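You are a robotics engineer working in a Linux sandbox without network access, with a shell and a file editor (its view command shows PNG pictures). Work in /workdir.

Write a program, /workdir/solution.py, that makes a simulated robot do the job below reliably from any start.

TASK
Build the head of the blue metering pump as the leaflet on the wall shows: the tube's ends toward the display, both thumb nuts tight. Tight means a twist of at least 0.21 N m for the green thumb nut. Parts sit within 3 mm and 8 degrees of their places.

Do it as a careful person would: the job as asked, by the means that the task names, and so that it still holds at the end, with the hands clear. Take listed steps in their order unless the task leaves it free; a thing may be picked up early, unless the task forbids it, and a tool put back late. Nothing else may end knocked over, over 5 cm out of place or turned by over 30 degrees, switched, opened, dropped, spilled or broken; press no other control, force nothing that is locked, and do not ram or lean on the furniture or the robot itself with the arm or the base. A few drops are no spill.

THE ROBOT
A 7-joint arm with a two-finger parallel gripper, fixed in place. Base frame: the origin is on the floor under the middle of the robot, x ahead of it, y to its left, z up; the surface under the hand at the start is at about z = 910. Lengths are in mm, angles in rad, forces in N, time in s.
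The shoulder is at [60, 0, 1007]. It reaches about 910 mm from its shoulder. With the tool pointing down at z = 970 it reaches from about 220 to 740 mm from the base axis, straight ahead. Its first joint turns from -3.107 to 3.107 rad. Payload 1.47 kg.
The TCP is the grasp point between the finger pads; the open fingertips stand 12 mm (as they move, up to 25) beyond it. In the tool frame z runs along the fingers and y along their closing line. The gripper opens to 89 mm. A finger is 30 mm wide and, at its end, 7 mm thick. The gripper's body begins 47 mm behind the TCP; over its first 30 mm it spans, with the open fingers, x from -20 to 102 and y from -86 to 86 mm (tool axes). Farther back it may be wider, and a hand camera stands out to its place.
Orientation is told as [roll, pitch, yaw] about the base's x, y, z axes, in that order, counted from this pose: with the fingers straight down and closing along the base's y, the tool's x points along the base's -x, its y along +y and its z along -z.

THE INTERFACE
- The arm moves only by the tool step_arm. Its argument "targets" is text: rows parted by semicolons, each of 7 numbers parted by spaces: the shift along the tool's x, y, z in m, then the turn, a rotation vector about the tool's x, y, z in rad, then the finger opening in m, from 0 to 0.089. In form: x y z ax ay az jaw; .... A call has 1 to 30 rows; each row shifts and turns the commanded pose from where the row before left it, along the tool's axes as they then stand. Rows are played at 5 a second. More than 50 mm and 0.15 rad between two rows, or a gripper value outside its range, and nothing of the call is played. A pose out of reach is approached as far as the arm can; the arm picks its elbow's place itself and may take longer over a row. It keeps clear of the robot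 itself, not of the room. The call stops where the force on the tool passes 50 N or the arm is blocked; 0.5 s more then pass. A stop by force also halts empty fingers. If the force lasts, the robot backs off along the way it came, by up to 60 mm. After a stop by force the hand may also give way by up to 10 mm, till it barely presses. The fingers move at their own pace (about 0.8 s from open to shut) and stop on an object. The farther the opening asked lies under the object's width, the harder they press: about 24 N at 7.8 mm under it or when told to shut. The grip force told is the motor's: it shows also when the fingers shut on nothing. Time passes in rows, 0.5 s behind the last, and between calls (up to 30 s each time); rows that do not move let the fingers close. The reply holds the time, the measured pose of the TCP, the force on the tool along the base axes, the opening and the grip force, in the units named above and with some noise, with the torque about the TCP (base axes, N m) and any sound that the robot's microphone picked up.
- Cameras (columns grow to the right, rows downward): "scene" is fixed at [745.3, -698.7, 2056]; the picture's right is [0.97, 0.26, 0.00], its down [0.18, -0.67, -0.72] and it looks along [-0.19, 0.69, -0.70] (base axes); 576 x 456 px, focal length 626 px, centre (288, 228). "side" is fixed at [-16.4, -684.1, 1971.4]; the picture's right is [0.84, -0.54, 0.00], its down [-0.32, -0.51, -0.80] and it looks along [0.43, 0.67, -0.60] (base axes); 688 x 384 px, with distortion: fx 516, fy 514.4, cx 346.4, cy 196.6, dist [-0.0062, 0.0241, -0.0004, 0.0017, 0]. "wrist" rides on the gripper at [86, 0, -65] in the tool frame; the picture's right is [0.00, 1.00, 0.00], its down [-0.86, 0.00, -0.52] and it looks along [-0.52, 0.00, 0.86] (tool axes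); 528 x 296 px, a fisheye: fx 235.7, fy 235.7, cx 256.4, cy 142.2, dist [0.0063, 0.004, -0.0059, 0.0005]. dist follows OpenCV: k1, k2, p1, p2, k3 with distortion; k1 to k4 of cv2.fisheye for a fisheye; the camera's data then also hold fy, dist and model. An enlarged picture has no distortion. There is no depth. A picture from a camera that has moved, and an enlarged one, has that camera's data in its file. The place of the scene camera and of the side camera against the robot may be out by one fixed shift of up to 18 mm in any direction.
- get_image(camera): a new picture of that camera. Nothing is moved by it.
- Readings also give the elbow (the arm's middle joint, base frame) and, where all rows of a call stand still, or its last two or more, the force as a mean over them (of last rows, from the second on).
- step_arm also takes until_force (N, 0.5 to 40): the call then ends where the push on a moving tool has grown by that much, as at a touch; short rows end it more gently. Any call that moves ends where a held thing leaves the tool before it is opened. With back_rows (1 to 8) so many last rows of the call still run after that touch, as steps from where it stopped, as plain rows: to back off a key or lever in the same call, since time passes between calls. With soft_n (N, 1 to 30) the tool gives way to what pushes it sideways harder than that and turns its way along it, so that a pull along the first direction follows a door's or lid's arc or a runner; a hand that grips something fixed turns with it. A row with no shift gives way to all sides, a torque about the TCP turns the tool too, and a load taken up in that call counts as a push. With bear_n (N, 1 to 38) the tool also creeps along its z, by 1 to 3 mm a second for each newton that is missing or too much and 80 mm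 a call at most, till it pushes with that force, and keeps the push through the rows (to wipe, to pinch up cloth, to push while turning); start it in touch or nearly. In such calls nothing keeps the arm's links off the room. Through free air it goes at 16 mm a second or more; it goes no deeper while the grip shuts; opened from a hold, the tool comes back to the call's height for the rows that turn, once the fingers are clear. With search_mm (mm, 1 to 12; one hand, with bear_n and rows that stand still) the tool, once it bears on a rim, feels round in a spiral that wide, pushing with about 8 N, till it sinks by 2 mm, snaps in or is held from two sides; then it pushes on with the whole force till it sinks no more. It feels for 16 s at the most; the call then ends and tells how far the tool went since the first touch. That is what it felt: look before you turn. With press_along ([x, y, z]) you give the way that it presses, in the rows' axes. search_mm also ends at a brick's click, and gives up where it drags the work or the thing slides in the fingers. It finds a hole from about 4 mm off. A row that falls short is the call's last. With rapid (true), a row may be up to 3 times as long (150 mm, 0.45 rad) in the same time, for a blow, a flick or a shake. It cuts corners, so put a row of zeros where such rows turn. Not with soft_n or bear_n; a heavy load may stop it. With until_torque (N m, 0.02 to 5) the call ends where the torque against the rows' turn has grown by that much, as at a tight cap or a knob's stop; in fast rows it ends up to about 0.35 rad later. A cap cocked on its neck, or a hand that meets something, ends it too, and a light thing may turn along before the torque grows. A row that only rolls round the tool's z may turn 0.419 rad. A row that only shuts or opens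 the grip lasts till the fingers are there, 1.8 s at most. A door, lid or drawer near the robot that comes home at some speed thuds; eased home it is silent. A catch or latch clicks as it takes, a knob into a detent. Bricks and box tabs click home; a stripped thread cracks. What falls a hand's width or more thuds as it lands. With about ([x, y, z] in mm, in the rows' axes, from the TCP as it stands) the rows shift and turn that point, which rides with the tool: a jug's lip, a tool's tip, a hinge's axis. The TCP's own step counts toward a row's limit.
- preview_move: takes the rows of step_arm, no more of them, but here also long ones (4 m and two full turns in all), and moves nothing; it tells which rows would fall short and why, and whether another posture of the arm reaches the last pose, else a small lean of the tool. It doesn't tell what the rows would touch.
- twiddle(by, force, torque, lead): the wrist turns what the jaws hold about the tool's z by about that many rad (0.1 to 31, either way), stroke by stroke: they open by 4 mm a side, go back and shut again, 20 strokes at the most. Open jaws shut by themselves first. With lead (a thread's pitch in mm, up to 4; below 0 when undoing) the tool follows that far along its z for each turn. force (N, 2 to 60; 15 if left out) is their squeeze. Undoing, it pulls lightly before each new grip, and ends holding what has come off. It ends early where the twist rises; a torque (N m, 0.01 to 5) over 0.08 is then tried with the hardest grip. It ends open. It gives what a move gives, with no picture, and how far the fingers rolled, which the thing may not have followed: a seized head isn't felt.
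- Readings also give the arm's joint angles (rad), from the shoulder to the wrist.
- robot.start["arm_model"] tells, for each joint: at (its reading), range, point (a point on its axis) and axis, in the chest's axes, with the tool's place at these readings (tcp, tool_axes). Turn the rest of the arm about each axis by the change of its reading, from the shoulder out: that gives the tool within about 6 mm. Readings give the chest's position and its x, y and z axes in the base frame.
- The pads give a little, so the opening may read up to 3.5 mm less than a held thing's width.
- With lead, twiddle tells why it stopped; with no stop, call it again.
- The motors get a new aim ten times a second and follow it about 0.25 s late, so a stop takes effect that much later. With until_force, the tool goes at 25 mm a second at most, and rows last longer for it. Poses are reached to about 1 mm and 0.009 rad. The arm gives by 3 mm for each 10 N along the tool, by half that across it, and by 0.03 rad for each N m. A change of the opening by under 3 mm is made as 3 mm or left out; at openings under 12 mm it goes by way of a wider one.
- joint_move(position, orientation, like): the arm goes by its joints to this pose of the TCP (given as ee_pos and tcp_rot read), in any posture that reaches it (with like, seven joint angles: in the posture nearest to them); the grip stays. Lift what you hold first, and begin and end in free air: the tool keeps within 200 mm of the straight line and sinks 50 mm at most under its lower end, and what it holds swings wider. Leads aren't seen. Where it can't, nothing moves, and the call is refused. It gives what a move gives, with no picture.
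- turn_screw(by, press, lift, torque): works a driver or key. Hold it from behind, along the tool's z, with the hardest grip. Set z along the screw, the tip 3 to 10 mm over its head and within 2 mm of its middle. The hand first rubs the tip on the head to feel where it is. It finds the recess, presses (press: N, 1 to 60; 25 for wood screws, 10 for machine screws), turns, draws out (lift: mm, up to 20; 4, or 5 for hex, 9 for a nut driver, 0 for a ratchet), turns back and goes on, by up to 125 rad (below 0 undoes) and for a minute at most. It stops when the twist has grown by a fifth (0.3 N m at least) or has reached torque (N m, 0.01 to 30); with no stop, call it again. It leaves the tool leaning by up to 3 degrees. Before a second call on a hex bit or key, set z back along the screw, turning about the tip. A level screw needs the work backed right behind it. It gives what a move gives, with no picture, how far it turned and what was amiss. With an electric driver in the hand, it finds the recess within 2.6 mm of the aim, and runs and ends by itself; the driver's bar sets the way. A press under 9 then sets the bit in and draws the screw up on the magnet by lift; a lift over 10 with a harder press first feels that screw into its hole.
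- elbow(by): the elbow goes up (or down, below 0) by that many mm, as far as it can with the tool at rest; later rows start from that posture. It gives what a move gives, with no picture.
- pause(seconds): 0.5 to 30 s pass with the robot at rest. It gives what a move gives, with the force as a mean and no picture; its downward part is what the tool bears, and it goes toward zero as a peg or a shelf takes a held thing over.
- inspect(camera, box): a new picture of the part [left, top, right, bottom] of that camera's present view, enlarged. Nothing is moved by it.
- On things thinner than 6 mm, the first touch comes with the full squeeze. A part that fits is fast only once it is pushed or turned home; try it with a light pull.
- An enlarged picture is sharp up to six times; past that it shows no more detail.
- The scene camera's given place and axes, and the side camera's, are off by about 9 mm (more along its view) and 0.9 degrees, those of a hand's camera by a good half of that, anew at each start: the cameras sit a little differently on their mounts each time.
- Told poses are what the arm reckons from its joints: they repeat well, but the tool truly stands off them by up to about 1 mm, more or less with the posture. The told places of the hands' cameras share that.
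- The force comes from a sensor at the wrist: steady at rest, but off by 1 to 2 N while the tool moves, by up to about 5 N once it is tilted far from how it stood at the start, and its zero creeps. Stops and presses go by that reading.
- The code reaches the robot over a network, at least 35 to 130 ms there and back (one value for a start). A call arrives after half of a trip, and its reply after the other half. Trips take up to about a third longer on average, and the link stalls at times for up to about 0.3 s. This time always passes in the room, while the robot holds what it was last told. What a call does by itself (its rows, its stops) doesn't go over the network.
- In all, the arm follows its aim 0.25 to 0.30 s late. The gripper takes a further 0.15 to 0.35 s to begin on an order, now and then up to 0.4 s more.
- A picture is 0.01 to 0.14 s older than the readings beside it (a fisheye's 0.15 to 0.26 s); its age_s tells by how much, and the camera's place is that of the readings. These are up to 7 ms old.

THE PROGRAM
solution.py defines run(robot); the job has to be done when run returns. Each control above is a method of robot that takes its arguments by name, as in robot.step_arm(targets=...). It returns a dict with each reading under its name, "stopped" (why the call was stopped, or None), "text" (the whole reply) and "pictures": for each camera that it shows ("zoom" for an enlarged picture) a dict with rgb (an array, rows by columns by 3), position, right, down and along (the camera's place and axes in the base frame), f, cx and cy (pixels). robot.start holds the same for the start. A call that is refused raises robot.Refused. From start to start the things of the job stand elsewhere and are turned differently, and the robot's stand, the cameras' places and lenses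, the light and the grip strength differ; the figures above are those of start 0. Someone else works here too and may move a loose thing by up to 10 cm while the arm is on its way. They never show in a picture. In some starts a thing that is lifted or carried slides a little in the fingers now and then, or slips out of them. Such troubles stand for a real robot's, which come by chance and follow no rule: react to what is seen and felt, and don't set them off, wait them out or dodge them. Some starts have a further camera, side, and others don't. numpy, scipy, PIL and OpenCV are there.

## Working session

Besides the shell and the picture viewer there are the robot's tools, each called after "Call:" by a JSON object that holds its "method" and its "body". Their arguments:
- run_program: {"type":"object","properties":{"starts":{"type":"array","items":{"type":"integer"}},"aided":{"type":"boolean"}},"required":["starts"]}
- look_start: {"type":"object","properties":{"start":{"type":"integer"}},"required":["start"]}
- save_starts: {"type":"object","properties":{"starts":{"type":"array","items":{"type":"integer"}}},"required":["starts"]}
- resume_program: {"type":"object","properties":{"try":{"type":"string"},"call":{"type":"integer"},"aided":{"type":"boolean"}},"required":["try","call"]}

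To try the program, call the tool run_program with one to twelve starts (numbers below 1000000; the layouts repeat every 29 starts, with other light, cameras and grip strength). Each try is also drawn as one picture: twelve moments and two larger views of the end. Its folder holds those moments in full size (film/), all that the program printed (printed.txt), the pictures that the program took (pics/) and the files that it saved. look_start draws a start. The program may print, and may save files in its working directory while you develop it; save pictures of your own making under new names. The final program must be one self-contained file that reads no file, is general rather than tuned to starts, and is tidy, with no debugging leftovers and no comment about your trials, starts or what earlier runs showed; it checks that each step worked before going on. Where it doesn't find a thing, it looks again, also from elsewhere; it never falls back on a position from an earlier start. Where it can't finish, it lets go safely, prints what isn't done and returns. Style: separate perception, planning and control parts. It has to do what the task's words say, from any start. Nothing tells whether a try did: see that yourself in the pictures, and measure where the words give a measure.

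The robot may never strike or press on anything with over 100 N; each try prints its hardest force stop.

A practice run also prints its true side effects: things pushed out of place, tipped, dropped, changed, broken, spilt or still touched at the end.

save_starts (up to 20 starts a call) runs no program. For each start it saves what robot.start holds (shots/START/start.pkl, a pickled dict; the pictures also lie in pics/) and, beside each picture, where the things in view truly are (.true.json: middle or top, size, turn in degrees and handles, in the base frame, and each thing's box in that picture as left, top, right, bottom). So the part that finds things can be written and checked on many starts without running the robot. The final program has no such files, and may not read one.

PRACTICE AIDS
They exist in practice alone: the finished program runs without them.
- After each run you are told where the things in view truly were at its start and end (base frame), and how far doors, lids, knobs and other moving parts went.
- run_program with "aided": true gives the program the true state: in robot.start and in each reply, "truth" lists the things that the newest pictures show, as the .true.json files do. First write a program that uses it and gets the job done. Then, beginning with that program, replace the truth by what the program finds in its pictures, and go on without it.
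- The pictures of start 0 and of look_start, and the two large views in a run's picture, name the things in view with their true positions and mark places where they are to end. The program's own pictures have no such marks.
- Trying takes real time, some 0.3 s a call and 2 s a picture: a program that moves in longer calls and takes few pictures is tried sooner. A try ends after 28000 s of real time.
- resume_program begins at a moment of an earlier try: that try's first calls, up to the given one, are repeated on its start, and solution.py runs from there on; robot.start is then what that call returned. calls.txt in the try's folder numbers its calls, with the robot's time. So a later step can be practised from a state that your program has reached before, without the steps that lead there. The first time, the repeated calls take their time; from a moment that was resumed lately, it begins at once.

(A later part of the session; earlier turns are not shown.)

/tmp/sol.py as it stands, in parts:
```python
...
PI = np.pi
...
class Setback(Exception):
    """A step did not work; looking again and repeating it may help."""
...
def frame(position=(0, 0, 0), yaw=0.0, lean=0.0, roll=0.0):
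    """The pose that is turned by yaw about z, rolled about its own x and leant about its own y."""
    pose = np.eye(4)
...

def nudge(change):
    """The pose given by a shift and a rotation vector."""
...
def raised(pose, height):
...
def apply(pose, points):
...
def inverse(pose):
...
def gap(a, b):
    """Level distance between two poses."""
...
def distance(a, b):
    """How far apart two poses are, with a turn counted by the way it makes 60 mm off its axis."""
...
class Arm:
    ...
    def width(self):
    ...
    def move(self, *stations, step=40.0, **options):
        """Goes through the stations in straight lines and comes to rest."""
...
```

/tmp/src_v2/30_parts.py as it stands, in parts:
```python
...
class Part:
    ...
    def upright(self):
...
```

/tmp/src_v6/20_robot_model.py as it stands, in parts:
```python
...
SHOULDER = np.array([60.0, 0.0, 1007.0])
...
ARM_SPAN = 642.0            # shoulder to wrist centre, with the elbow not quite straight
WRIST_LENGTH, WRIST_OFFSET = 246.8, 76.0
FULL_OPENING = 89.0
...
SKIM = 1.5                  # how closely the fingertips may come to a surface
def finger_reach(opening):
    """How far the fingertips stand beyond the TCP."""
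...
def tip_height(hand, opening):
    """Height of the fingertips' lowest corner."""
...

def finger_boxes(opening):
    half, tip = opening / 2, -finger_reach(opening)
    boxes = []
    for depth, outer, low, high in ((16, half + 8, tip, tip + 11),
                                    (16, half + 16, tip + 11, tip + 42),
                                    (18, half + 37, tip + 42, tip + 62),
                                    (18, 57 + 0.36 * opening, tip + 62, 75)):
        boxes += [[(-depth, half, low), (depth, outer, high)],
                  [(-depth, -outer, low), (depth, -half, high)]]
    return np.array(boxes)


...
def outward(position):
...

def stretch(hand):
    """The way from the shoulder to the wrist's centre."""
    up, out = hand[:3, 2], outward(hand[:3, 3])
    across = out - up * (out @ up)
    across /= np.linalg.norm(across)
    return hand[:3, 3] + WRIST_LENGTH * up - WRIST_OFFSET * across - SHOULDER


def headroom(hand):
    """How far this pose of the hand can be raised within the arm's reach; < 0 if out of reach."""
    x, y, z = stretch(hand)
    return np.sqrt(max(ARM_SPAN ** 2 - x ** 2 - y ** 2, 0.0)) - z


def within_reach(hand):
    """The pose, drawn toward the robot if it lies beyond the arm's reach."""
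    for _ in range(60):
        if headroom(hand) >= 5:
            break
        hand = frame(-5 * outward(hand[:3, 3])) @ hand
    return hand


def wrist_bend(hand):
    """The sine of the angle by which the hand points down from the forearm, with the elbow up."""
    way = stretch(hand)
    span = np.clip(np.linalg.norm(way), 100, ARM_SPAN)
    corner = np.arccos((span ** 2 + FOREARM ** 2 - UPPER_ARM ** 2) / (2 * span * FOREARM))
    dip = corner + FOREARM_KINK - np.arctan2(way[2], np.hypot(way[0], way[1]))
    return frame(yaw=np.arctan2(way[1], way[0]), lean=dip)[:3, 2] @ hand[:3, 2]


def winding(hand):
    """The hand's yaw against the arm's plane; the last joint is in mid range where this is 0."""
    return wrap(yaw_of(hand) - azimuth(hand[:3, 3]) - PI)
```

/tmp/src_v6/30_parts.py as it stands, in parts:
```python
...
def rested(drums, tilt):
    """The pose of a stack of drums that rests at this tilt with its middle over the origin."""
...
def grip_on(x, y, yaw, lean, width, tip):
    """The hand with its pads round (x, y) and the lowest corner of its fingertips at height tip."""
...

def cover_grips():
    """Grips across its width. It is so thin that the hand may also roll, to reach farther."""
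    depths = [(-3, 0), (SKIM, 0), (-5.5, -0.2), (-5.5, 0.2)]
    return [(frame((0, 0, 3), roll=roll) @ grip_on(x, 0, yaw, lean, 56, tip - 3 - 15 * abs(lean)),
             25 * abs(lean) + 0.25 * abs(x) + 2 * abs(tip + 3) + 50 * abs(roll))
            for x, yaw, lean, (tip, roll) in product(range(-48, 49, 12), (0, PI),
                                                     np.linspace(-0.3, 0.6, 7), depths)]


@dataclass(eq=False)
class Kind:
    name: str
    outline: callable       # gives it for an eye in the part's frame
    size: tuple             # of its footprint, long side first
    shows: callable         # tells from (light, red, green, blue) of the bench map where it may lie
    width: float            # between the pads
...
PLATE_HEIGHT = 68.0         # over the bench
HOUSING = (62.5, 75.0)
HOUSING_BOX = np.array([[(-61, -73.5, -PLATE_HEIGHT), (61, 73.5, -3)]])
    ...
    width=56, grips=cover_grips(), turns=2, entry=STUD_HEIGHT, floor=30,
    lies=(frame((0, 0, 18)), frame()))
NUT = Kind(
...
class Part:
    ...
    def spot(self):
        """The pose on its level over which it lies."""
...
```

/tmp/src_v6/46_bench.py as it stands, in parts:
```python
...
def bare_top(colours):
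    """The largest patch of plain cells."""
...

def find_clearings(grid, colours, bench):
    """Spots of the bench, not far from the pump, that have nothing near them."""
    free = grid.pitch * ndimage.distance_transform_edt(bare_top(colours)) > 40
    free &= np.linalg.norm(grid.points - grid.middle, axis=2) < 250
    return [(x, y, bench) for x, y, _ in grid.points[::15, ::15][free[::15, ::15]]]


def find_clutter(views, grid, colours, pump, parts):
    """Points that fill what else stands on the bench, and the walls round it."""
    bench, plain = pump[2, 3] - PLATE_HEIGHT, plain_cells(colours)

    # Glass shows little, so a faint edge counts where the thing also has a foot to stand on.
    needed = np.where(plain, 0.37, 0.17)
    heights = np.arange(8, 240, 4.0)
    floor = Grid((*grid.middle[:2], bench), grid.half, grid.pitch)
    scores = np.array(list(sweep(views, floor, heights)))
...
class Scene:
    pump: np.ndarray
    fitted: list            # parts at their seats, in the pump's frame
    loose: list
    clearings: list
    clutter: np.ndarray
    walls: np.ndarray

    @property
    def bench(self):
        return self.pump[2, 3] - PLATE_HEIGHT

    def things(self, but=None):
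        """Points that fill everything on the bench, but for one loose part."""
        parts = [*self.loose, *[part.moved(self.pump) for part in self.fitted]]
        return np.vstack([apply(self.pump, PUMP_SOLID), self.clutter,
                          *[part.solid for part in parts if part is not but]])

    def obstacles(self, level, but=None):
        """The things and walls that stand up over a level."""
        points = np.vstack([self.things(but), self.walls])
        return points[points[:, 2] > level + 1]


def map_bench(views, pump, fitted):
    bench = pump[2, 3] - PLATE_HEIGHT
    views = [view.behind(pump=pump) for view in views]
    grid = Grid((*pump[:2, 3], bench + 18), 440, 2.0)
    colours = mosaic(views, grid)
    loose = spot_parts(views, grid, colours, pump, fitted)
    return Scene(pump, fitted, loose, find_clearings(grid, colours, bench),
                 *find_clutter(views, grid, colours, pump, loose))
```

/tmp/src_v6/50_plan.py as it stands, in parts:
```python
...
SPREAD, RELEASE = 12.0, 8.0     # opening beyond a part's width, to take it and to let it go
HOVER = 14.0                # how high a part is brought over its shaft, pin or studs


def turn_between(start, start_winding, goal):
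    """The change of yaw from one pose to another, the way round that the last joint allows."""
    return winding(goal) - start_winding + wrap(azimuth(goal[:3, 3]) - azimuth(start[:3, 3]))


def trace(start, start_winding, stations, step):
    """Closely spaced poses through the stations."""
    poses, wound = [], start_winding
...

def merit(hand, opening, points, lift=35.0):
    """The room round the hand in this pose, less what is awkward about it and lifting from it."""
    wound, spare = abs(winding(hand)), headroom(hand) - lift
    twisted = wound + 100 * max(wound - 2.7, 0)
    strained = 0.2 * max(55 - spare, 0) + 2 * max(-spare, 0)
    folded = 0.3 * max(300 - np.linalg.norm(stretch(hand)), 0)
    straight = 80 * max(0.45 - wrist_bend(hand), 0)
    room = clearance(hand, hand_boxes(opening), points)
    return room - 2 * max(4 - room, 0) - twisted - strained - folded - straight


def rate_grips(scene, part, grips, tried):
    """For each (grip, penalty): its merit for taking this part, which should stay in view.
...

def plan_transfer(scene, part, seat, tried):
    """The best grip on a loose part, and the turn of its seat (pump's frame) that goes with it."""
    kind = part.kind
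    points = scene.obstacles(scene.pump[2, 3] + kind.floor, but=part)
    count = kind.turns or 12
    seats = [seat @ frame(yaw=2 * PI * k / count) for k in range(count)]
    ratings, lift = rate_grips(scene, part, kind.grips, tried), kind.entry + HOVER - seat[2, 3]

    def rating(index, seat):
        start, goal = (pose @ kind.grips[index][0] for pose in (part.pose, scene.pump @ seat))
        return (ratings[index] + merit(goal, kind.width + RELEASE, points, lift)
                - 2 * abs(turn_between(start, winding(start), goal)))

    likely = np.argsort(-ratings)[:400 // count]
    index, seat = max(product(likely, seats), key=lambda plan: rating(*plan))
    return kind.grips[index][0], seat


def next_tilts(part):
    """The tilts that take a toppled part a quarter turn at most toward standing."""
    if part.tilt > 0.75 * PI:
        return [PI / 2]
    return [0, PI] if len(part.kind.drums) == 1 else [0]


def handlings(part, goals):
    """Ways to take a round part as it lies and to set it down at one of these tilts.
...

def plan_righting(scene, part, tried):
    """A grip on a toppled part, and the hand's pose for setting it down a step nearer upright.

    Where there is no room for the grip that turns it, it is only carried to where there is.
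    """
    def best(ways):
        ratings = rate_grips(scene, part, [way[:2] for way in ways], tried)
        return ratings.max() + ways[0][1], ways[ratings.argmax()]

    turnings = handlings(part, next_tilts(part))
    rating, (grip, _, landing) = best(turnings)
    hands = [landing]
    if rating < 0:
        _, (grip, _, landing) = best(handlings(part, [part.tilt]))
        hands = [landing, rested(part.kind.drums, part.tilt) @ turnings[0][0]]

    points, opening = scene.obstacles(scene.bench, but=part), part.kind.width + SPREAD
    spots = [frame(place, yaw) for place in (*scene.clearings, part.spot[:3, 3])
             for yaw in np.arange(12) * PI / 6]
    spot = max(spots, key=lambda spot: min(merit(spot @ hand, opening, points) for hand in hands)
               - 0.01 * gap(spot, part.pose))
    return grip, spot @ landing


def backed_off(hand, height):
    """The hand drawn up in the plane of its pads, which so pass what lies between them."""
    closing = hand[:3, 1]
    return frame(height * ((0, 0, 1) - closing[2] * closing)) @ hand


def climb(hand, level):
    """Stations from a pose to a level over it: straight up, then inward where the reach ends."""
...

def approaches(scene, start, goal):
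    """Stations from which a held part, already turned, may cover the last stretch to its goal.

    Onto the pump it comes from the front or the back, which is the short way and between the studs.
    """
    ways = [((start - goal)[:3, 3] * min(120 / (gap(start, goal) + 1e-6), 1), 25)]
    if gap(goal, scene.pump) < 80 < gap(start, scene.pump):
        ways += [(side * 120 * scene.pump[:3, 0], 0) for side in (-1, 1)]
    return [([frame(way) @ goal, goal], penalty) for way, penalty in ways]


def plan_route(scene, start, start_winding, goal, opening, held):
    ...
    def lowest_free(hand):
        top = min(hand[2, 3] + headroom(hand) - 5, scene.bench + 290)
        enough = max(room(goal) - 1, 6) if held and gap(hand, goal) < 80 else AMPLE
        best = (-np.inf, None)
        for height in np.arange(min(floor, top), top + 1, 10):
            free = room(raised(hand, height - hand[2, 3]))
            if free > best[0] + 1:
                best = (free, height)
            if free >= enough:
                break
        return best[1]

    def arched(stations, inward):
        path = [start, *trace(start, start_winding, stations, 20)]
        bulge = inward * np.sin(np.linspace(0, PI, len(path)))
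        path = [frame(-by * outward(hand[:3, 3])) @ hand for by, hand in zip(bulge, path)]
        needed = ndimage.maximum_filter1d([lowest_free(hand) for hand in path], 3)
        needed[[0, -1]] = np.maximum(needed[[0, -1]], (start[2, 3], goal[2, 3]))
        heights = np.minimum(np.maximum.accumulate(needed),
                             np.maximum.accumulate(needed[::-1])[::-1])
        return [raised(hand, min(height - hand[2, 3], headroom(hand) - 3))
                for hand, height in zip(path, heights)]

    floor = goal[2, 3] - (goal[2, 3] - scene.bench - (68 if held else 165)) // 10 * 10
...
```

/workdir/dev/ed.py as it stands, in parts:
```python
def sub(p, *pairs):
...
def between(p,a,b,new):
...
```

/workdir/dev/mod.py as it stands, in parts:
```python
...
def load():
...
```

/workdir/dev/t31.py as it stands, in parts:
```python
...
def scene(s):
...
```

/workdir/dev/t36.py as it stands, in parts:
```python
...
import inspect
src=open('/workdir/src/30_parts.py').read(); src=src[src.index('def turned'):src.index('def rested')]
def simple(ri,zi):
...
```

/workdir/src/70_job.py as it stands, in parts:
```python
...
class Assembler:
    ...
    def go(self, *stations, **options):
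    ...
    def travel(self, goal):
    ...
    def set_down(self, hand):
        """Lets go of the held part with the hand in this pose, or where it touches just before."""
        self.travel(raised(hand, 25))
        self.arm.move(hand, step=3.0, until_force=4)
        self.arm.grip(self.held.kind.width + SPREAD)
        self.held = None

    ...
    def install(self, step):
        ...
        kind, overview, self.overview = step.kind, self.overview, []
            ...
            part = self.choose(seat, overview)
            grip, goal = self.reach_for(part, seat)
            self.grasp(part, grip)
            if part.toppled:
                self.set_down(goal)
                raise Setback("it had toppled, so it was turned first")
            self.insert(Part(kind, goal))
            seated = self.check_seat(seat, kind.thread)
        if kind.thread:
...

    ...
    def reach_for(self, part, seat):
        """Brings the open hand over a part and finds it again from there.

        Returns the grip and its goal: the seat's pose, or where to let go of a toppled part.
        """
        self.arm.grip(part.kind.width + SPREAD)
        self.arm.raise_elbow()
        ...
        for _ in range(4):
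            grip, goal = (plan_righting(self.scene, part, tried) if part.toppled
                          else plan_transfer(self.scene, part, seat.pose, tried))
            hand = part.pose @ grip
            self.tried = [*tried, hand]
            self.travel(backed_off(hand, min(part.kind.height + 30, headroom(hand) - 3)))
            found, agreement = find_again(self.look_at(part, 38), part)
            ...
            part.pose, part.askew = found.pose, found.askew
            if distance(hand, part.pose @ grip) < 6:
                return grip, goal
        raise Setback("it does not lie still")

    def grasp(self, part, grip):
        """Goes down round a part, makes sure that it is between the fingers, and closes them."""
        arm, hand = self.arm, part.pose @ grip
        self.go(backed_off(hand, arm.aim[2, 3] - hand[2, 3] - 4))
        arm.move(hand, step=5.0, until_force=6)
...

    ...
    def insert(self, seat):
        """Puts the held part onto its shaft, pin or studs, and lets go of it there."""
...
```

```bash
cd /workdir; grep -h -A8 "cover rest" -r shots/*/pics/*.true.json | head -30; python3 - <<'E'
import json,glob
seen=set()
for f in glob.glob('/workdir/shots/*/**/*.true.json',recursive=True):
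    d=json.load(open(f))
    for t in (d if isinstance(d,list) else d.get('things',d)):
        if t['name'] not in seen: seen.add(t['name']); print(t)
E
ls runs/050_start28/pics | head -50
```

```text
{"time_s": 0.0, "things": [{"name": "yellow pump rotor", "centre": [236.0, 372.0, 924.0], "size": [54.0, 54.0, 28.0], "yaw": 145.0, "tilt": 0, "foot_top_z": [910.0, 938.0], "box": [162, 270, 186, 293]}, {"name": "pump roller", "centre": [485.0, 58.0, 919.0], "size": [19.0, 19.0, 18.0], "yaw": 71.0, "tilt": 0, "foot_top_z": [910.0, 928.0], "box": [309, 363, 320, 377]}, {"name": "pump roller", "centre": [341.0, 88.0, 919.0], "size": [19.0, 19.0, 18.0], "yaw": 92.0, "tilt": 0, "foot_top_z": [910.0, 928.0], "box": [230, 364, 241, 378]}, {"name": "pump roller", "centre": [369.0, -42.0, 919.0], "size": [19.0, 19.0, 18.0], "yaw": -126.0, "tilt": 0, "foot_top_z": [910.0, 928.0], "box": [257, 419, 269, 435]}, {"name": "pump roller", "centre": [291.0, 97.0, 919.0], "size": [19.0, 19.0, 18.0], "yaw": 170.0, "tilt": 0, "foot_top_z": [910.0, 928.0], "box": [203, 364, 214, 378]}, {"name": "red tube cassette", "centre": [372.0, 359.0, 925.0], "size": [128.0, 94.0, 30.0], "yaw": 22.0, "tilt": 0, "foot_top_z": [910.0, 940.0], "box": [206, 259, 263, 297]}, {"name": "clear pump cover", "centre": [523.0, 383.0, 931.0], "size": [128.0, 56.0, 6.0], "yaw": -90.0, "tilt": 0, "foot_top_z": [928.0, 934.0], "box": [279, 242, 314, 279]}, {"name": "green thumb nut", "centre": [587.0, 138.0, 918.0], "size": [28.0, 28.0, 16.0], "yaw": -11.0, "tilt": 0, "foot_top_z": [910.0, 926.0], "box": [346, 324, 360, 338]}, {"name": "green thumb nut", "centre": [292.0, 189.0, 918.0], "size": [28.0, 28.0, 16.0], "yaw": 176.0, "tilt": 0, "foot_top_z": [910.0, 926.0], "box": [198, 329, 212, 342]}, {"name": "metering pump",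 "centre": [465.0, 170.0, 971.0], "size": [150.0, 125.0, 122.0], "yaw": -90.0, "tilt": 0, "foot_top_z": [910.0, 1032.0], "box": [255, 270, 332, 363]}, {"name": "cover rest", "centre": [523.0, 383.0, 919.0], "size": [110.0, 50.0, 18.0], "yaw": -90.0, "tilt": 0, "foot_top_z": [910.0, 928.0], "box": [281, 250, 311, 282]}]}
--
{"time_s": 0.0, "things": [{"name": "yellow pump rotor", "centre": [236.0, 372.0, 924.0], "size": [54.0, 54.0, 28.0], "yaw": 145.0, "tilt": 0, "foot_top_z": [910.0, 938.0], "box": [259, 162, 281, 183]}, {"name": "pump roller", "centre": [485.0, 58.0, 919.0], "size": [19.0, 19.0, 18.0], "yaw": 71.0, "tilt": 0, "foot_top_z": [910.0, 928.0], "box": [287, 311, 296, 323]}, {"name": "pump roller", "centre": [341.0, 88.0, 919.0], "size": [19.0, 19.0, 18.0], "yaw": 92.0, "tilt": 0, "foot_top_z": [910.0, 928.0], "box": [235, 272, 245, 283]}, {"name": "pump roller", "centre": [369.0, -42.0, 919.0], "size": [19.0, 19.0, 18.0], "yaw": -126.0, "tilt": 0, "foot_top_z": [910.0, 928.0], "box": [209, 328, 220, 341]}, {"name": "pump roller", "centre": [291.0, 97.0, 919.0], "size": [19.0, 19.0, 18.0], "yaw": 170.0, "tilt": 0, "foot_top_z": [910.0, 928.0], "box": [218, 260, 228, 272]}, {"name": "red tube cassette", "centre": [372.0, 359.0, 925.0], "size": [128.0, 94.0, 30.0], "yaw": 22.0, "tilt": 0, "foot_top_z": [910.0, 940.0], "box": [286, 175, 342, 211]}, {"name": "clear pump cover", "centre": [523.0, 383.0, 931.0], "size": [128.0, 56.0, 6.0], "yaw": -90.0, "tilt": 0, "foot_top_z": [928.0, 934.0], "box": [354, 184, 398, 232]}, {"name": "green thumb nut", "centre": [587.0, 138.0, 918.0], "size": [28.0, 28.0, 16.0], "yaw": -11.0, "tilt": 0, "foot_top_z": [910.0, 926.0], "box": [348, 297, 362, 313]}, {"name": "green thumb nut", "centre": [292.0, 189.0, 918.0], "size": [28.0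, 28.0, 16.0], "yaw": 176.0, "tilt": 0, "foot_top_z": [910.0, 926.0], "box": [241, 228, 254, 241]}, {"name": "metering pump", "centre": [465.0, 170.0, 971.0], "size": [150.0, 125.0, 122.0], "yaw": -90.0, "tilt": 0, "foot_top_z": [910.0, 1032.0], "box": [264, 220, 351, 310]}, {"name": "cover rest", "centre": [523.0, 383.0, 919.0], "size": [110.0, 50.0, 18.0], "yaw": -90.0, "tilt": 0, "foot_top_z": [910.0, 928.0], "box": [357, 192, 396, 233]}]}
--
{"time_s": 0.0, "things": [{"name": "yellow pump rotor", "centre": [236.0, 372.0, 924.0], "size": [54.0, 54.0, 28.0], "yaw": 145.0, "tilt": 0, "foot_top_z": [910.0, 938.0], "box": [375, 25, 414, 65]}, {"name": "pump roller", "centre": [485.0, 58.0, 919.0], "size": [19.0, 19.0, 18.0], "yaw": 71.0, "tilt": 0, "foot_top_z": [910.0, 928.0], "box": [206, 162, 216, 176]}, {"name": "pump roller", "centre": [341.0, 88.0, 919.0], "size": [19.0, 19.0, 18.0], "yaw": 92.0, "tilt": 0, "foot_top_z": [910.0, 928.0], "box": [213, 92, 227, 107]}, {"name": "pump roller", "centre": [369.0, -42.0, 919.0], "size": [19.0, 19.0, 18.0], "yaw": -126.0, "tilt": 0, "foot_top_z": [910.0, 928.0], "box": [143, 110, 157, 123]}, {"name": "pump roller", "centre": [291.0, 97.0, 919.0], "size": [19.0, 19.0, 18.0], "yaw": 170.0, "tilt": 0, "foot_top_z": [910.0, 928.0], "box": [217, 62, 230, 77]}, {"name": "red tube cassette", "centre": [372.0, 359.0, 925.0], "size": [128.0, 94.0, 30.0], "yaw": 22.0, "tilt": 0, "foot_top_z": [910.0, 940.0], "box": [346, 81, 401, 156]}, {"name": "clear pump cover", "centre": [523.0, 383.0, 931.0], "size": [128.0, 56.0, 6.0], "yaw": -90.0, "tilt": 0, "foot_top_z": [928.0, 934.0], "box": [337, 173, 396, 197]}, {"name": "green thumb nut", "centre": [587.0, 138.0, 918.0], "size": [28.0, 28.0, 16.0], "yaw": -11.0, "tilt": 0, "foot_top_z":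 [910.0, 926.0], "box": [246, 205, 259, 212]}, {"name": "green thumb nut", "centre": [292.0, 189.0, 918.0], "size": [28.0, 28.0, 16.0], "yaw": 176.0, "tilt": 0, "foot_top_z": [910.0, 926.0], "box": [275, 61, 295, 80]}, {"name": "metering pump", "centre": [465.0, 170.0, 971.0], "size": [150.0, 125.0, 122.0], "yaw": -90.0, "tilt": 0, "foot_top_z": [910.0, 1032.0], "box": [223, 132, 318, 207]}, {"name": "cover rest", "centre": [523.0, 383.0, 919.0], "size": [110.0, 50.0, 18.0], "yaw": -90.0, "tilt": 0, "foot_top_z": [910.0, 928.0], "box": [339, 169, 389, 192]}]}
--
{"time_s": 0.0, "things": [{"name": "yellow pump rotor", "centre": [318.0, 333.0, 924.0], "size": [54.0, 54.0, 28.0], "yaw": -162.0, "tilt": 0, "foot_top_z": [910.0, 938.0], "box": [168, 265, 195, 290]}, {"name": "pump roller", "centre": [363.0, 94.0, 919.0], "size": [19.0, 19.0, 18.0], "yaw": -23.0, "tilt": 0, "foot_top_z": [910.0, 928.0], "box": [200, 350, 211, 365]}, {"name": "pump roller", "centre": [394.0, 145.0, 919.0], "size": [19.0, 19.0, 18.0], "yaw": -21.0, "tilt": 0, "foot_top_z": [910.0, 928.0], "box": [217, 328, 228, 343]}, {"name": "pump roller", "centre": [454.0, 102.0, 919.0], "size": [19.0, 19.0, 18.0], "yaw": -55.0, "tilt": 0, "foot_top_z": [910.0, 928.0], "box": [252, 342, 263, 356]}, {"name": "pump roller", "centre": [480.0, -18.0, 919.0], "size": [19.0, 19.0, 18.0], "yaw": -19.0, "tilt": 0, "foot_top_z": [910.0, 928.0], "box": [276, 392, 288, 409]}, {"name": "red tube cassette", "centre": [463.0, 389.0, 925.0], "size": [128.0, 94.0, 30.0], "yaw": 83.0, "tilt": 0, "foot_top_z": [910.0, 940.0], "box": [226, 236, 269, 279]}, {"name": "clear pump cover", "centre": [611.0, 436.0, 931.0], "size": [128.0, 56.0, 6.0], "yaw": -94.0, "tilt": 0, "foot_top_z": [928.0, 934.0], "box": [294, 223, 325, 255]},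 {"name": "green thumb nut", "centre": [505.0, 100.0, 918.0], "size": [28.0, 28.0, 16.0], "yaw": 22.0, "tilt": 0, "foot_top_z": [910.0, 926.0], "box": [278, 339, 294, 354]}, {"name": "green thumb nut", "centre": [409.0, -3.0, 918.0], "size": [28.0, 28.0, 16.0], "yaw": -66.0, "tilt": 0, "foot_top_z": [910.0, 926.0], "box": [227, 388, 246, 406]}, {"name": "metering pump", "centre": [515.0, 220.0, 971.0], "size": [150.0, 125.0, 122.0], "yaw": -90.0, "tilt": 0, "foot_top_z": [910.0, 1032.0], "box": [246, 241, 321, 334]}, {"name": "cover rest", "centre": [611.0, 436.0, 919.0], "size": [110.0, 50.0, 18.0], "yaw": -94.0, "tilt": 0, "foot_top_z": [910.0, 928.0], "box": [296, 231, 323, 259]}, {"name": "medium measuring cylinder", "centre": [750.0, 180.0, 1010.0], "size": [71.0, 62.0, 200.0], "yaw": -90.0, "tilt": 0, "foot_top_z": [910.0, 1110.0], "box": [384, 218, 425, 322]}]}
--
{"time_s": 0.0, "things": [{"name": "yellow pump rotor", "centre": [318.0, 333.0, 924.0], "size": [54.0, 54.0, 28.0], "yaw": -162.0, "tilt": 0, "foot_top_z": [910.0, 938.0], "box": [264, 218, 281, 236]}, {"name": "pump roller", "centre": [363.0, 94.0, 919.0], "size": [19.0, 19.0, 18.0], "yaw": -23.0, "tilt": 0, "foot_top_z": [910.0, 928.0], "box": [295, 301, 303, 310]}, {"name": "pump roller", "centre": [394.0, 145.0, 919.0], "size": [19.0, 19.0, 18.0], "yaw": -21.0, "tilt": 0, "foot_top_z": [910.0, 928.0], "box": [304, 281, 311, 289]}, {"name": "pump roller", "centre": [454.0, 102.0, 919.0], "size": [19.0, 19.0, 18.0], "yaw": -55.0, "tilt": 0, "foot_top_z": [910.0, 928.0], "box": [328, 292, 335, 301]}, {"name": "pump roller", "centre": [480.0, -18.0, 919.0], "size": [19.0, 19.0, 18.0], "yaw": -19.0, "tilt": 0, "foot_top_z": [910.0, 928.0], "box": [346, 337, 353, 344]}, {"name": "red tube cassette", "centre":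 [463.0, 389.0, 925.0], "size": [128.0, 94.0, 30.0], "yaw": 83.0, "tilt": 0, "foot_top_z": [910.0, 940.0], "box": [302, 179, 335, 222]}, {"name": "clear pump cover", "centre": [611.0, 436.0, 931.0], "size": [128.0, 56.0, 6.0], "yaw": -94.0, "tilt": 0, "foot_top_z": [928.0, 934.0], "box": [352, 158, 375, 198]}, {"name": "green thumb nut", "centre": [505.0, 100.0, 918.0], "size": [28.0, 28.0, 16.0], "yaw": 22.0, "tilt": 0, "foot_top_z": [910.0, 926.0], "box": [345, 288, 355, 300]}, {"name": "green thumb nut", "centre": [409.0, -3.0, 918.0], "size": [28.0, 28.0, 16.0], "yaw": -66.0, "tilt": 0, "foot_top_z": [910.0, 926.0], "box": [316, 333, 327, 346]}, {"name": "metering pump", "centre": [515.0, 220.0, 971.0], "size": [150.0, 125.0, 122.0], "yaw": -90.0, "tilt": 0, "foot_top_z": [910.0, 1032.0], "box": [319, 218, 374, 281]}, {"name": "cover rest", "centre": [611.0, 436.0, 919.0], "size": [110.0, 50.0, 18.0], "yaw": -94.0, "tilt": 0, "foot_top_z": [910.0, 928.0], "box": [353, 164, 374, 197]}, {"name": "medium measuring cylinder", "centre": [750.0, 180.0, 1010.0], "size": [71.0, 62.0, 200.0], "yaw": -90.0, "tilt": 0, "foot_top_z": [910.0, 1110.0], "box": [416, 222, 451, 263]}]}
--
{"time_s": 0.0, "things": [{"name": "yellow pump rotor", "centre": [318.0, 333.0, 924.0], "size": [54.0, 54.0, 28.0], "yaw": -162.0, "tilt": 0, "foot_top_z": [910.0, 938.0], "box": [277, 16, 316, 52]}, {"name": "pump roller", "centre": [363.0, 94.0, 919.0], "size": [19.0, 19.0, 18.0], "yaw": -23.0, "tilt": 0, "foot_top_z": [910.0, 928.0], "box": [142, 61, 158, 75]}, {"name": "pump roller", "centre": [394.0, 145.0, 919.0], "size": [19.0, 19.0, 18.0], "yaw": -21.0, "tilt": 0, "foot_top_z": [910.0, 928.0], "box": [173, 76, 187, 91]}, {"name": "pump roller", "centre": [454.0, 102.0, 919.0], "size": [19.0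, 19.0, 18.0], "yaw": -55.0, "tilt": 0, "foot_top_z": [910.0, 928.0], "box": [156, 110, 168, 124]}, {"name": "pump roller", "centre": [480.0, -18.0, 919.0], "size": [19.0, 19.0, 18.0], "yaw": -19.0, "tilt": 0, "foot_top_z": [910.0, 928.0], "box": [107, 125, 118, 138]}, {"name": "red tube cassette", "centre": [463.0, 389.0, 925.0], "size": [128.0, 94.0, 30.0], "yaw": 83.0, "tilt": 0, "foot_top_z": [910.0, 940.0], "box": [284, 92, 361, 147]}, {"name": "clear pump cover", "centre": [611.0, 436.0, 931.0], "size": [128.0, 56.0, 6.0], "yaw": -94.0, "tilt": 0, "foot_top_z": [928.0, 934.0], "box": [304, 173, 366, 200]}, {"name": "green thumb nut", "centre": [505.0, 100.0, 918.0], "size": [28.0, 28.0, 16.0], "yaw": 22.0, "tilt": 0, "foot_top_z": [910.0, 926.0], "box": [158, 134, 174, 150]}, {"name": "green thumb nut", "centre": [409.0, -3.0, 918.0], "size": [28.0, 28.0, 16.0], "yaw": -66.0, "tilt": 0, "foot_top_z": [910.0, 926.0], "box": [101, 89, 117, 106]}, {"name": "metering pump", "centre": [515.0, 220.0, 971.0], "size": [150.0, 125.0, 122.0], "yaw": -90.0, "tilt": 0, "foot_top_z": [910.0, 1032.0], "box": [176, 114, 272, 190]}, {"name": "cover rest", "centre": [611.0, 436.0, 919.0], "size": [110.0, 50.0, 18.0], "yaw": -94.0, "tilt": 0, "foot_top_z": [910.0, 928.0], "box": [306, 170, 360, 193]}, {"name": "medium measuring cylinder", "centre": [750.0, 180.0, 1010.0], "size": [71.0, 62.0, 200.0], "yaw": -90.0, "tilt": 0, "foot_top_z": [910.0, 1110.0], "box": [194, 214, 237, 300]}]}
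--
{"time_s": 0.0, "things": [{"name": "yellow pump rotor", "centre": [360.0, 188.0, 924.0], "size": [54.0, 54.0, 28.0], "yaw": -126.0, "tilt": 0, "foot_top_z": [910.0, 938.0], "box": [175, 339, 200, 366]}, {"name": "pump roller", "centre": [458.0, 238.0, 919.0], "size": [19.0, 19.0, 18.0], "yaw": -73.0, "tilt": 0, "foot_top_z": [910.0, 928.0], "box": [215, 314, 223, 325]}, {"name": "pump roller", "centre": [506.0, -61.0, 919.0], "size": [19.0, 19.0, 18.0], "yaw": 66.0, "tilt": 0, "foot_top_z": [910.0, 928.0], "box": [296, 411, 305, 423]}, {"name": "pump roller", "centre": [437.0, -7.0, 919.0], "size": [19.0, 19.0, 18.0], "yaw": 65.0, "tilt": 0, "foot_top_z": [910.0, 928.0], "box": [254, 404, 263, 417]}, {"name": "pump roller", "centre": [360.0, 54.0, 919.0], "size": [19.0, 19.0, 18.0], "yaw": 146.0, "tilt": 0, "foot_top_z": [910.0, 928.0], "box": [207, 397, 217, 409]}, {"name": "red tube cassette", "centre": [492.0, 366.0, 925.0], "size": [128.0, 94.0, 30.0], "yaw": 77.0, "tilt": 0, "foot_top_z": [910.0, 940.0], "box": [190, 249, 232, 299]}, {"name": "clear pump cover", "centre": [612.0, 309.0, 931.0], "size": [128.0, 56.0, 6.0], "yaw": -82.0, "tilt": 0, "foot_top_z": [928.0, 934.0], "box": [241, 248, 289, 293]}, {"name": "green thumb nut", "centre": [692.0, 170.0, 918.0], "size": [28.0, 28.0, 16.0], "yaw": -152.0, "tilt": 0, "foot_top_z": [910.0, 926.0], "box": [315, 294, 328, 307]}, {"name": "green thumb nut", "centre": [653.0, 64.0, 918.0], "size": [28.0, 28.0, 16.0], "yaw": 69.0, "tilt": 0, "foot_top_z": [910.0, 926.0], "box": [324, 335, 337, 348]}, {"name": "metering pump", "centre": [515.0, 120.0, 971.0], "size": [150.0, 125.0, 122.0], "yaw": -90.0, "tilt": 0, "foot_top_z": [910.0, 1032.0], "box": [224, 300, 305, 387]}, {"name": "cover rest", "centre": [612.0, 309.0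, 919.0], "size": [110.0, 50.0, 18.0], "yaw": -82.0, "tilt": 0, "foot_top_z": [910.0, 928.0], "box": [244, 255, 286, 294]}, {"name": "kitchen scale tare button", "centre": [714.0, 265.0, 929.0], "handles": [[714.0, 265.0, 931.0]], "moves": "slides", "axis": [0.0, 0.0, -1.0], "now": -0.0, "shut_open": [0.0, 2.0], "box": [306, 264, 314, 270]}, {"name": "medium measuring cylinder", "centre": [750.0, 80.0, 1010.0], "size": [71.0, 62.0, 200.0], "yaw": -90.0, "tilt": 0, "foot_top_z": [910.0, 1110.0], "box": [347, 261, 380, 333]}]}
--
{"time_s": 0.0, "things": [{"name": "yellow pump rotor", "centre": [360.0, 188.0, 924.0], "size": [54.0, 54.0, 28.0], "yaw": -126.0, "tilt": 0, "foot_top_z": [910.0, 938.0], "box": [250, 207, 274, 231]}, {"name": "pump roller", "centre": [458.0, 238.0, 919.0], "size": [19.0, 19.0, 18.0], "yaw": -73.0, "tilt": 0, "foot_top_z": [910.0, 928.0], "box": [306, 207, 315, 218]}, {"name": "pump roller", "centre": [506.0, -61.0, 919.0], "size": [19.0, 19.0, 18.0], "yaw": 66.0, "tilt": 0, "foot_top_z": [910.0, 928.0], "box": [273, 335, 284, 347]}, {"name": "pump roller", "centre": [437.0, -7.0, 919.0], "size": [19.0, 19.0, 18.0], "yaw": 65.0, "tilt": 0, "foot_top_z": [910.0, 928.0], "box": [252, 300, 263, 312]}, {"name": "pump roller", "centre": [360.0, 54.0, 919.0], "size": [19.0, 19.0, 18.0], "yaw": 146.0, "tilt": 0, "foot_top_z": [910.0, 928.0], "box": [231, 264, 241, 275]}, {"name": "red tube cassette", "centre": [492.0, 366.0, 925.0], "size": [128.0, 94.0, 30.0], "yaw": 77.0, "tilt": 0, "foot_top_z": [910.0, 940.0], "box": [323, 151, 368, 200]}, {"name": "clear pump cover", "centre": [612.0, 309.0, 931.0], "size": [128.0, 56.0, 6.0], "yaw": -82.0, "tilt": 0, "foot_top_z": [928.0, 934.0], "box": [368, 179, 401, 229]}, {"name": "green thumb nut", "centre":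 [692.0, 170.0, 918.0], "size": [28.0, 28.0, 16.0], "yaw": -152.0, "tilt": 0, "foot_top_z": [910.0, 926.0], "box": [396, 260, 410, 274]}, {"name": "green thumb nut", "centre": [653.0, 64.0, 918.0], "size": [28.0, 28.0, 16.0], "yaw": 69.0, "tilt": 0, "foot_top_z": [910.0, 926.0], "box": [363, 298, 377, 314]}, {"name": "metering pump", "centre": [515.0, 120.0, 971.0], "size": [150.0, 125.0, 122.0], "yaw": -90.0, "tilt": 0, "foot_top_z": [910.0, 1032.0], "box": [273, 214, 354, 303]}, {"name": "cover rest", "centre": [612.0, 309.0, 919.0], "size": [110.0, 50.0, 18.0], "yaw": -82.0, "tilt": 0, "foot_top_z": [910.0, 928.0], "box": [369, 187, 398, 230]}, {"name": "kitchen scale tare button", "centre": [714.0, 265.0, 929.0], "handles": [[714.0, 265.0, 931.0]], "moves": "slides", "axis": [0.0, 0.0, -1.0], "now": -0.0, "shut_open": [0.0, 2.0], "box": [420, 228, 428, 236]}, {"name": "medium measuring cylinder", "centre": [750.0, 80.0, 1010.0], "size": [71.0, 62.0, 200.0], "yaw": -90.0, "tilt": 0, "foot_top_z": [910.0, 1110.0], "box": [401, 260, 442, 332]}]}
--
{"time_s": 0.0, "things": [{"name": "yellow pump rotor", "centre": [360.0, 188.0, 924.0], "size": [54.0, 54.0, 28.0], "yaw": -126.0, "tilt": 0, "foot_top_z": [910.0, 938.0], "box": [215, 22, 252, 59]}, {"name": "pump roller", "centre": [458.0, 238.0, 919.0], "size": [19.0, 19.0, 18.0], "yaw": -73.0, "tilt": 0, "foot_top_z": [910.0, 928.0], "box": [260, 94, 273, 109]}, {"name": "pump roller", "centre": [506.0, -61.0, 919.0], "size": [19.0, 19.0, 18.0], "yaw": 66.0, "tilt": 0, "foot_top_z": [910.0, 928.0], "box": [105, 123, 118, 136]}, {"name": "pump roller", "centre": [437.0, -7.0, 919.0], "size": [19.0, 19.0, 18.0], "yaw": 65.0, "tilt": 0, "foot_top_z": [910.0, 928.0], "box": [119, 87, 132, 102]}, {"name": "pump roller", "centre":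 [360.0, 54.0, 919.0], "size": [19.0, 19.0, 18.0], "yaw": 146.0, "tilt": 0, "foot_top_z": [910.0, 928.0], "box": [140, 39, 158, 54]}, {"name": "red tube cassette", "centre": [492.0, 366.0, 925.0], "size": [128.0, 94.0, 30.0], "yaw": 77.0, "tilt": 0, "foot_top_z": [910.0, 940.0], "box": [300, 93, 376, 151]}, {"name": "clear pump cover", "centre": [612.0, 309.0, 931.0], "size": [128.0, 56.0, 6.0], "yaw": -82.0, "tilt": 0, "foot_top_z": [928.0, 934.0], "box": [267, 165, 334, 194]}, {"name": "green thumb nut", "centre": [692.0, 170.0, 918.0], "size": [28.0, 28.0, 16.0], "yaw": -152.0, "tilt": 0, "foot_top_z": [910.0, 926.0], "box": [225, 199, 239, 211]}, {"name": "green thumb nut", "centre": [653.0, 64.0, 918.0], "size": [28.0, 28.0, 16.0], "yaw": 69.0, "tilt": 0, "foot_top_z": [910.0, 926.0], "box": [174, 184, 189, 196]}, {"name": "metering pump", "centre": [515.0, 120.0, 971.0], "size": [150.0, 125.0, 122.0], "yaw": -90.0, "tilt": 0, "foot_top_z": [910.0, 1032.0], "box": [141, 98, 242, 181]}, {"name": "cover rest", "centre": [612.0, 309.0, 919.0], "size": [110.0, 50.0, 18.0], "yaw": -82.0, "tilt": 0, "foot_top_z": [910.0, 928.0], "box": [272, 161, 328, 189]}, {"name": "kitchen scale tare button", "centre": [714.0, 265.0, 929.0], "handles": [[714.0, 265.0, 931.0]], "moves": "slides", "axis": [0.0, 0.0, -1.0], "now": -0.0, "shut_open": [0.0, 2.0]}, {"name": "medium measuring cylinder", "centre": [750.0, 80.0, 1010.0], "size": [71.0, 62.0, 200.0], "yaw": -90.0, "tilt": 0, "foot_top_z": [910.0, 1110.0], "box": [160, 206, 216, 300]}]}
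{'name': 'yellow pump rotor', 'centre': [418.0, 147.0, 924.0], 'size': [54.0, 54.0, 28.0], 'yaw': -87.0, 'tilt': 0, 'foot_top_z': [910.0, 938.0], 'box': [303, 98, 332, 127]}
{'name': 'pump roller', 'centre': [397.0, 350.0, 919.0], 'size': [19.0, 19.0, 18.0], 'yaw': 157.0, 'tilt': 0, 'foot_top_z': [910.0, 928.0], 'box': [399, 101, 409, 112]}
{'name': 'red tube cassette', 'centre': [448.0, 482.0, 925.0], 'size': [128.0, 94.0, 30.0], 'yaw': -28.0, 'tilt': 0, 'foot_top_z': [910.0, 940.0], 'box': [416, 99, 459, 153]}
{'name': 'clear pump cover', 'centre': [593.0, 453.0, 931.0], 'size': [128.0, 56.0, 6.0], 'yaw': -97.0, 'tilt': 0, 'foot_top_z': [928.0, 934.0], 'box': [392, 166, 434, 190]}
{'name': 'green thumb nut', 'centre': [678.0, 117.0, 918.0], 'size': [28.0, 28.0, 16.0], 'yaw': 9.0, 'tilt': 0, 'foot_top_z': [910.0, 926.0], 'box': [286, 201, 298, 211]}
{'name': 'dirty beaker', 'centre': [580.0, -40.0, 946.0], 'size': [54.0, 53.0, 71.0], 'yaw': -30.0, 'tilt': 0, 'foot_top_z': [910.0, 981.0], 'box': [212, 168, 239, 205]}
{'name': 'metering pump', 'centre': [515.0, 170.0, 971.0], 'size': [150.0, 125.0, 122.0], 'yaw': -90.0, 'tilt': 0, 'foot_top_z': [910.0, 1032.0], 'box': [178, 136, 258, 200]}
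{'name': 'medium measuring cylinder', 'centre': [750.0, 80.0, 1010.0], 'size': [71.0, 62.0, 200.0], 'yaw': -90.0, 'tilt': 0, 'foot_top_z': [910.0, 1110.0], 'box': [230, 212, 260, 298]}
{'name': 'cover rest', 'centre': [611.0, 436.0, 919.0], 'size': [110.0, 50.0, 18.0], 'yaw': -94.0, 'tilt': 0, 'foot_top_z': [910.0, 928.0], 'box': [306, 170, 360, 193]}
{'name': 'kitchen scale tare button', 'centre': [714.0, 265.0, 929.0], 'handles': [[714.0, 265.0, 931.0]], 'moves': 'slides', 'axis': [0.0, 0.0, -1.0], 'now': -0.0, 'shut_open': [0.0, 2.0]}
000_scene.json
000_scene.png
000_side.json
000_side.png
000_wrist.json
000_wrist.png
001_wrist.json
001_wrist.png
003_scene.json
003_scene.png
005_zoom.json
005_zoom.png
008_wrist.json
008_wrist.png
009_zoom.json
009_zoom.png
011_wrist.json
011_wrist.png
012_zoom.json
012_zoom.png
014_wrist.json
014_wrist.png
015_zoom.json
015_zoom.png
018_wrist.json
018_wrist.png
019_zoom.json
019_zoom.png
021_wrist.json
021_wrist.png
022_zoom.json
022_zoom.png
024_wrist.json
024_wrist.png
025_zoom.json
025_zoom.png
028_wrist.json
028_wrist.png
029_zoom.json
029_zoom.png
031_wrist.json
031_wrist.png
032_zoom.json
032_zoom.png
034_wrist.json
034_wrist.png
035_zoom.json
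035_zoom.png
038_zoom.json
038_zoom.png
```

```bash
cd /workdir/dev; cat > /tmp/p1.py <<'E'
from ed import *
between('20_robot_model.py','def stretch(hand):','def wrist_bend(hand):','''def stretch(hand):
    """The way from the shoulder to the wrist's centre, which stands off the hand's axis."""
    up = hand[:3, 2]
    way = hand[:3, 3] + WRIST_LENGTH * up - SHOULDER
    across = way - up * (way @ up)
    return way - WRIST_OFFSET * across / np.linalg.norm(across)


def slack(hand):
    """How much of the arm's reach this pose of the hand leaves unused; < 0 if out of reach."""
    return ARM_SPAN - np.linalg.norm(stretch(hand))


def within_reach(hand):
    """The pose, drawn toward the robot if it lies beyond the arm's reach."""
    for _ in range(60):
        if slack(hand) > -1:
            break
        hand = frame(-5 * outward(hand[:3, 3])) @ hand
    return hand


def tipped(hand):
    """The pose, swung about the fingertips toward the robot if it lies beyond the arm's reach."""
    if slack(hand) >= 0:
        return hand
    beyond = finger_reach(FULL_OPENING / 2)
    tips = apply(hand, (0, 0, -beyond))
    way, axis = tips - SHOULDER, np.cross(tips - SHOULDER, hand[:3, 2])
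    far, wrist = np.linalg.norm(way), np.hypot(WRIST_LENGTH + beyond, WRIST_OFFSET)
    needed = np.arccos(max((ARM_SPAN ** 2 - far ** 2 - wrist ** 2) / (2 * far * wrist), -1))
    present = np.arccos(way @ hand[:3, 2] / far) + np.arcsin(WRIST_OFFSET / wrist)
    return nudge([*tips, *(needed - present) * axis / np.linalg.norm(axis)]) @ frame(-tips) @ hand


''')
between('30_parts.py','def cover_grips():','@dataclass(eq=False)\nclass Kind','''def cover_grips():
    """Grips across its width. It is so thin that the hand may also roll, to reach farther."""
    grips = []
    for x, yaw, lean in product(range(-48, 49, 12), (0, PI), np.linspace(-0.3, 0.75, 8)):
        penalty = 25 * abs(lean) + 0.25 * abs(x)
        grips += [(grip_on(x, 0, yaw, lean, 56, tip - 15 * abs(lean)), penalty + 2 * (tip + 3))
                  for tip in (-3, SKIM)]
        for roll in (-0.26, -0.2, 0.2, 0.26):
            hand = frame((0, 0, 3), roll=roll) @ grip_on(x, 0, yaw, lean, 56, -12)
            rise = SKIM - REST_HEIGHT - tip_height(hand, 56)
            grips.append((backed_off(hand, rise), penalty + 400 * roll ** 2))
    return grips


''')
sub('30_parts.py',('HOUSING = (62.5, 75.0)','REST_HEIGHT = 18.0          # of the block on which the cover is kept\nHOUSING = (62.5, 75.0)'),
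 ('lies=(frame((0, 0, 18)), frame()))','lies=(frame((0, 0, REST_HEIGHT)), frame()))'))
between('50_plan.py','def backed_off(hand, height):','def approaches(','''def hover(hand, height):
    return tipped(backed_off(hand, height))


def climb(hand, level):
    """Stations from a pose to a level over it: clear of the work, then inward if the reach ends."""
    clear = hover(hand, np.clip(level - hand[2, 3], 0, 150))
    return [clear, within_reach(raised(clear, max(level - clear[2, 3], 0)))]


''')
sub('20_robot_model.py',('def finger_boxes(opening):','''def backed_off(hand, height):
    """The hand drawn up in the plane of its pads, which so pass what lies between them."""
    closing = hand[:3, 1]
    return frame(height * ((0, 0, 1) - closing[2] * closing) / (1 - closing[2] ** 2)) @ hand


def finger_boxes(opening):'''))
between('50_plan.py','def merit(hand','    folded =','''def merit(hand, opening, points, lift=0.0):
    """The room round the hand in this pose, less what is awkward about it and lifting from it."""
    wound, spare = abs(winding(hand)), slack(raised(hand, lift))
    twisted = wound + 100 * max(wound - 2.7, 0)
    strained = 0.4 * max(30 - spare, 0) + 6 * max(-spare, 0)
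''')
between('50_plan.py','def plan_transfer(','def next_tilts(','''def best_spot(scene, part, hands):
    """The pose on the bench that has most room for a part, and for these hand poses in it."""
    kind, points = part.kind, scene.obstacles(scene.bench, but=part)

    def rating(spot):
        room = min(merit(spot @ hand, kind.width + SPREAD, points) for hand in hands)
        return room - 0.01 * gap(spot, part.pose)

    places = [(x, y, scene.bench) for x, y, free in scene.clearings if free > kind.radius + 20]
    return max((frame(place, yaw) for place in (*places, part.spot[:3, 3])
                for yaw in np.arange(12) * PI / 6), key=rating)


def plan_transfer(scene, part, seat, tried):
    """The move that takes a loose part to its seat.

    If no grip suits both places, it goes to a spot on the bench where it can be taken anew.
    """
    kind = part.kind
    points = scene.obstacles(scene.pump[2, 3] + kind.floor, but=part)
    count = kind.turns or 12
    seats = [seat @ frame(yaw=2 * PI * k / count) for k in range(count)]
    takings, lift = rate_grips(scene, part, kind.grips, tried), kind.entry + HOVER - seat[2, 3]
    moves, ratings, fittings = [], [], []
    for index, turned_seat in product(np.argsort(-takings)[:400 // count], seats):
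        grip, penalty = kind.grips[index]
        start, goal = part.pose @ grip, scene.pump @ turned_seat @ grip
        fitting = merit(goal, kind.width + RELEASE, points, lift)
        moves.append(Move(grip, seat=turned_seat))
        ratings.append(takings[index] + fitting - 2 * abs(turn_between(start, winding(start), goal)))
        fittings.append(fitting - penalty)

    if max(ratings) < -DETOUR:
        grips = [inverse(part.pose) @ tipped(part.pose @ grip) for grip, _ in kind.grips]
        takings = rate_grips(scene, part, [(grip, penalty + distance(grip, own)) for grip, (own, penalty)
                                           in zip(grips, kind.grips)], tried)
        if takings.max() + max(fittings) - DETOUR > max(ratings):
            first, second = grips[takings.argmax()], moves[np.argmax(fittings)].grip
            return Move(first, landing=best_spot(scene, part, [first, second]) @ first)
    return moves[np.argmax(ratings)]


''')
between('50_plan.py','def plan_righting(','def hover(','''def plan_righting(scene, part, tried):
    """The move that sets a toppled part down a step nearer upright.

    Where there is no room for the grip that turns it, it is only carried to where there is.
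    """
    def best(ways):
        ratings = rate_grips(scene, part, [way[:2] for way in ways], tried)
        return ratings.max() + ways[0][1], ways[ratings.argmax()]

    turnings = handlings(part, next_tilts(part))
    rating, (grip, _, landing) = best(turnings)
    hands = [landing]
    if rating < 0:
        _, (grip, _, landing) = best(handlings(part, [part.tilt]))
        hands = [landing, rested(part.kind.drums, part.tilt) @ turnings[0][0]]
    return Move(grip, landing=best_spot(scene, part, hands) @ landing)


''')
sub('50_plan.py',('''HOVER = 14.0                # how high a part is brought over its shaft, pin or studs
''','''HOVER = 14.0                # how high a part is brought over its shaft, pin or studs
DETOUR = 25.0               # the gain in merit for which a part is set down and taken anew


@dataclass
class Move:
    grip: np.ndarray                # the hand's pose in the part's frame
    seat: np.ndarray = None         # where the part goes, in the pump's frame,
    landing: np.ndarray = None      # or else the hand's pose for setting it down on the bench
'''),
('''        top = min(hand[2, 3] + headroom(hand) - 5, scene.bench + 290)
''',''),
('''        for height in np.arange(min(floor, top), top + 1, 10):
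            free = room(raised(hand, height - hand[2, 3]))
''','''        for height in np.arange(floor, scene.bench + 291, 10):
            free = room(tipped(raised(hand, height - hand[2, 3])))
'''),
('''        return [raised(hand, min(height - hand[2, 3], headroom(hand) - 3))
                for hand, height in zip(path, heights)]
''','''        return [tipped(raised(hand, height - hand[2, 3])) for hand, height in zip(path, heights)]
'''))
between('46_bench.py','def find_clearings(','def find_clutter(','''def find_clearings(grid, colours):
    """Spots of the bench not far from the pump, each as x, y and the free radius round it."""
    free = grid.pitch * ndimage.distance_transform_edt(bare_top(colours))
    near = np.linalg.norm(grid.points - grid.middle, axis=2) < 280
    return np.dstack([grid.points[..., :2], free])[::12, ::12][(near & (free > 30))[::12, ::12]]


''')
sub('46_bench.py',('find_clearings(grid, colours, bench),','find_clearings(grid, colours),'),('    clearings: list\n','    clearings: np.ndarray\n'))
sub('70_job.py',('''            grip, goal = self.reach_for(part, seat)
            self.grasp(part, grip)
            if part.toppled:
                self.set_down(goal)
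                raise Setback("it had toppled, so it was turned first")
            self.insert(Part(kind, goal))
''','''            move = self.reach_for(part, seat)
            self.grasp(part, move.grip)
            if move.seat is None:
                self.set_down(move.landing)
                raise Setback("it lay badly, so it was first set down anew")
            self.insert(Part(kind, move.seat))
'''),
('''        """Brings the open hand over a part and finds it again from there.

        Returns the grip and its goal: the seat's pose, or where to let go of a toppled part.
        """
''','''        """Brings the open hand over a part and finds it again from there; returns the move."""
'''),
('''            grip, goal = (plan_righting(self.scene, part, tried) if part.toppled
                          else plan_transfer(self.scene, part, seat.pose, tried))
            hand = part.pose @ grip
''','''            move = (plan_righting(self.scene, part, tried) if part.toppled
                    else plan_transfer(self.scene, part, seat.pose, tried))
            hand = part.pose @ move.grip
'''),
('backed_off(hand, min(part.kind.height + 30, headroom(hand) - 3))','hover(hand, part.kind.height + 30)'),
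('''            if distance(hand, part.pose @ grip) < 6:
                return grip, goal
''','''            if distance(hand, part.pose @ move.grip) < 6:
                return move
'''),
('self.go(backed_off(hand, arm.aim[2, 3] - hand[2, 3] - 4))','self.go(hover(hand, part.kind.height + 26))'),
('self.travel(raised(hand, 25))','self.travel(hover(hand, 25))'))
E
PYTHONPATH=. python3 /tmp/p1.py && grep -n headroom ../src/*.py log.py mc.py
```

```text
log.py:76:_wrap_fn('plan_transfer',lambda o,scene,part,seat,tried: f"hand={_p(part.pose@o[0])} roll={slant_of(part.pose@o[0])[1]:.2f} wind={winding(part.pose@o[0]):.2f} head={headroom(part.pose@o[0]):.0f} room={clearance(part.pose@o[0],hand_boxes(part.kind.width+SPREAD),np.vstack([scene.things(but=part),scene.walls])):.1f} seat={_p(scene.pump@o[1]@o[0])}")
mc.py:17:        hover=S.backed_off(hand,min(kind.height+30,S.headroom(hand)-3))
mc.py:24:        bad=room<1 or r1<1 or r2<1 or r3<0 or S.headroom(hand)<15 or S.headroom(top)<-3
mc.py:26:        if bad or verbose or abs(ro)>0.01: out.append(f"{'BAD ' if bad else ''}{kind.name[:3]} r{np.linalg.norm(part.middle[:2]-S.SHOULDER[:2]):.0f} x{grip[0,3]:.0f} l{l:.2f} ro{ro:.1f} w{S.winding(hand):.1f} room{room:.0f} head{S.headroom(hand):.0f} to{r1:.0f} carry{r2:.0f} seat{r3:.0f} top{S.headroom(top):.0f}")
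```

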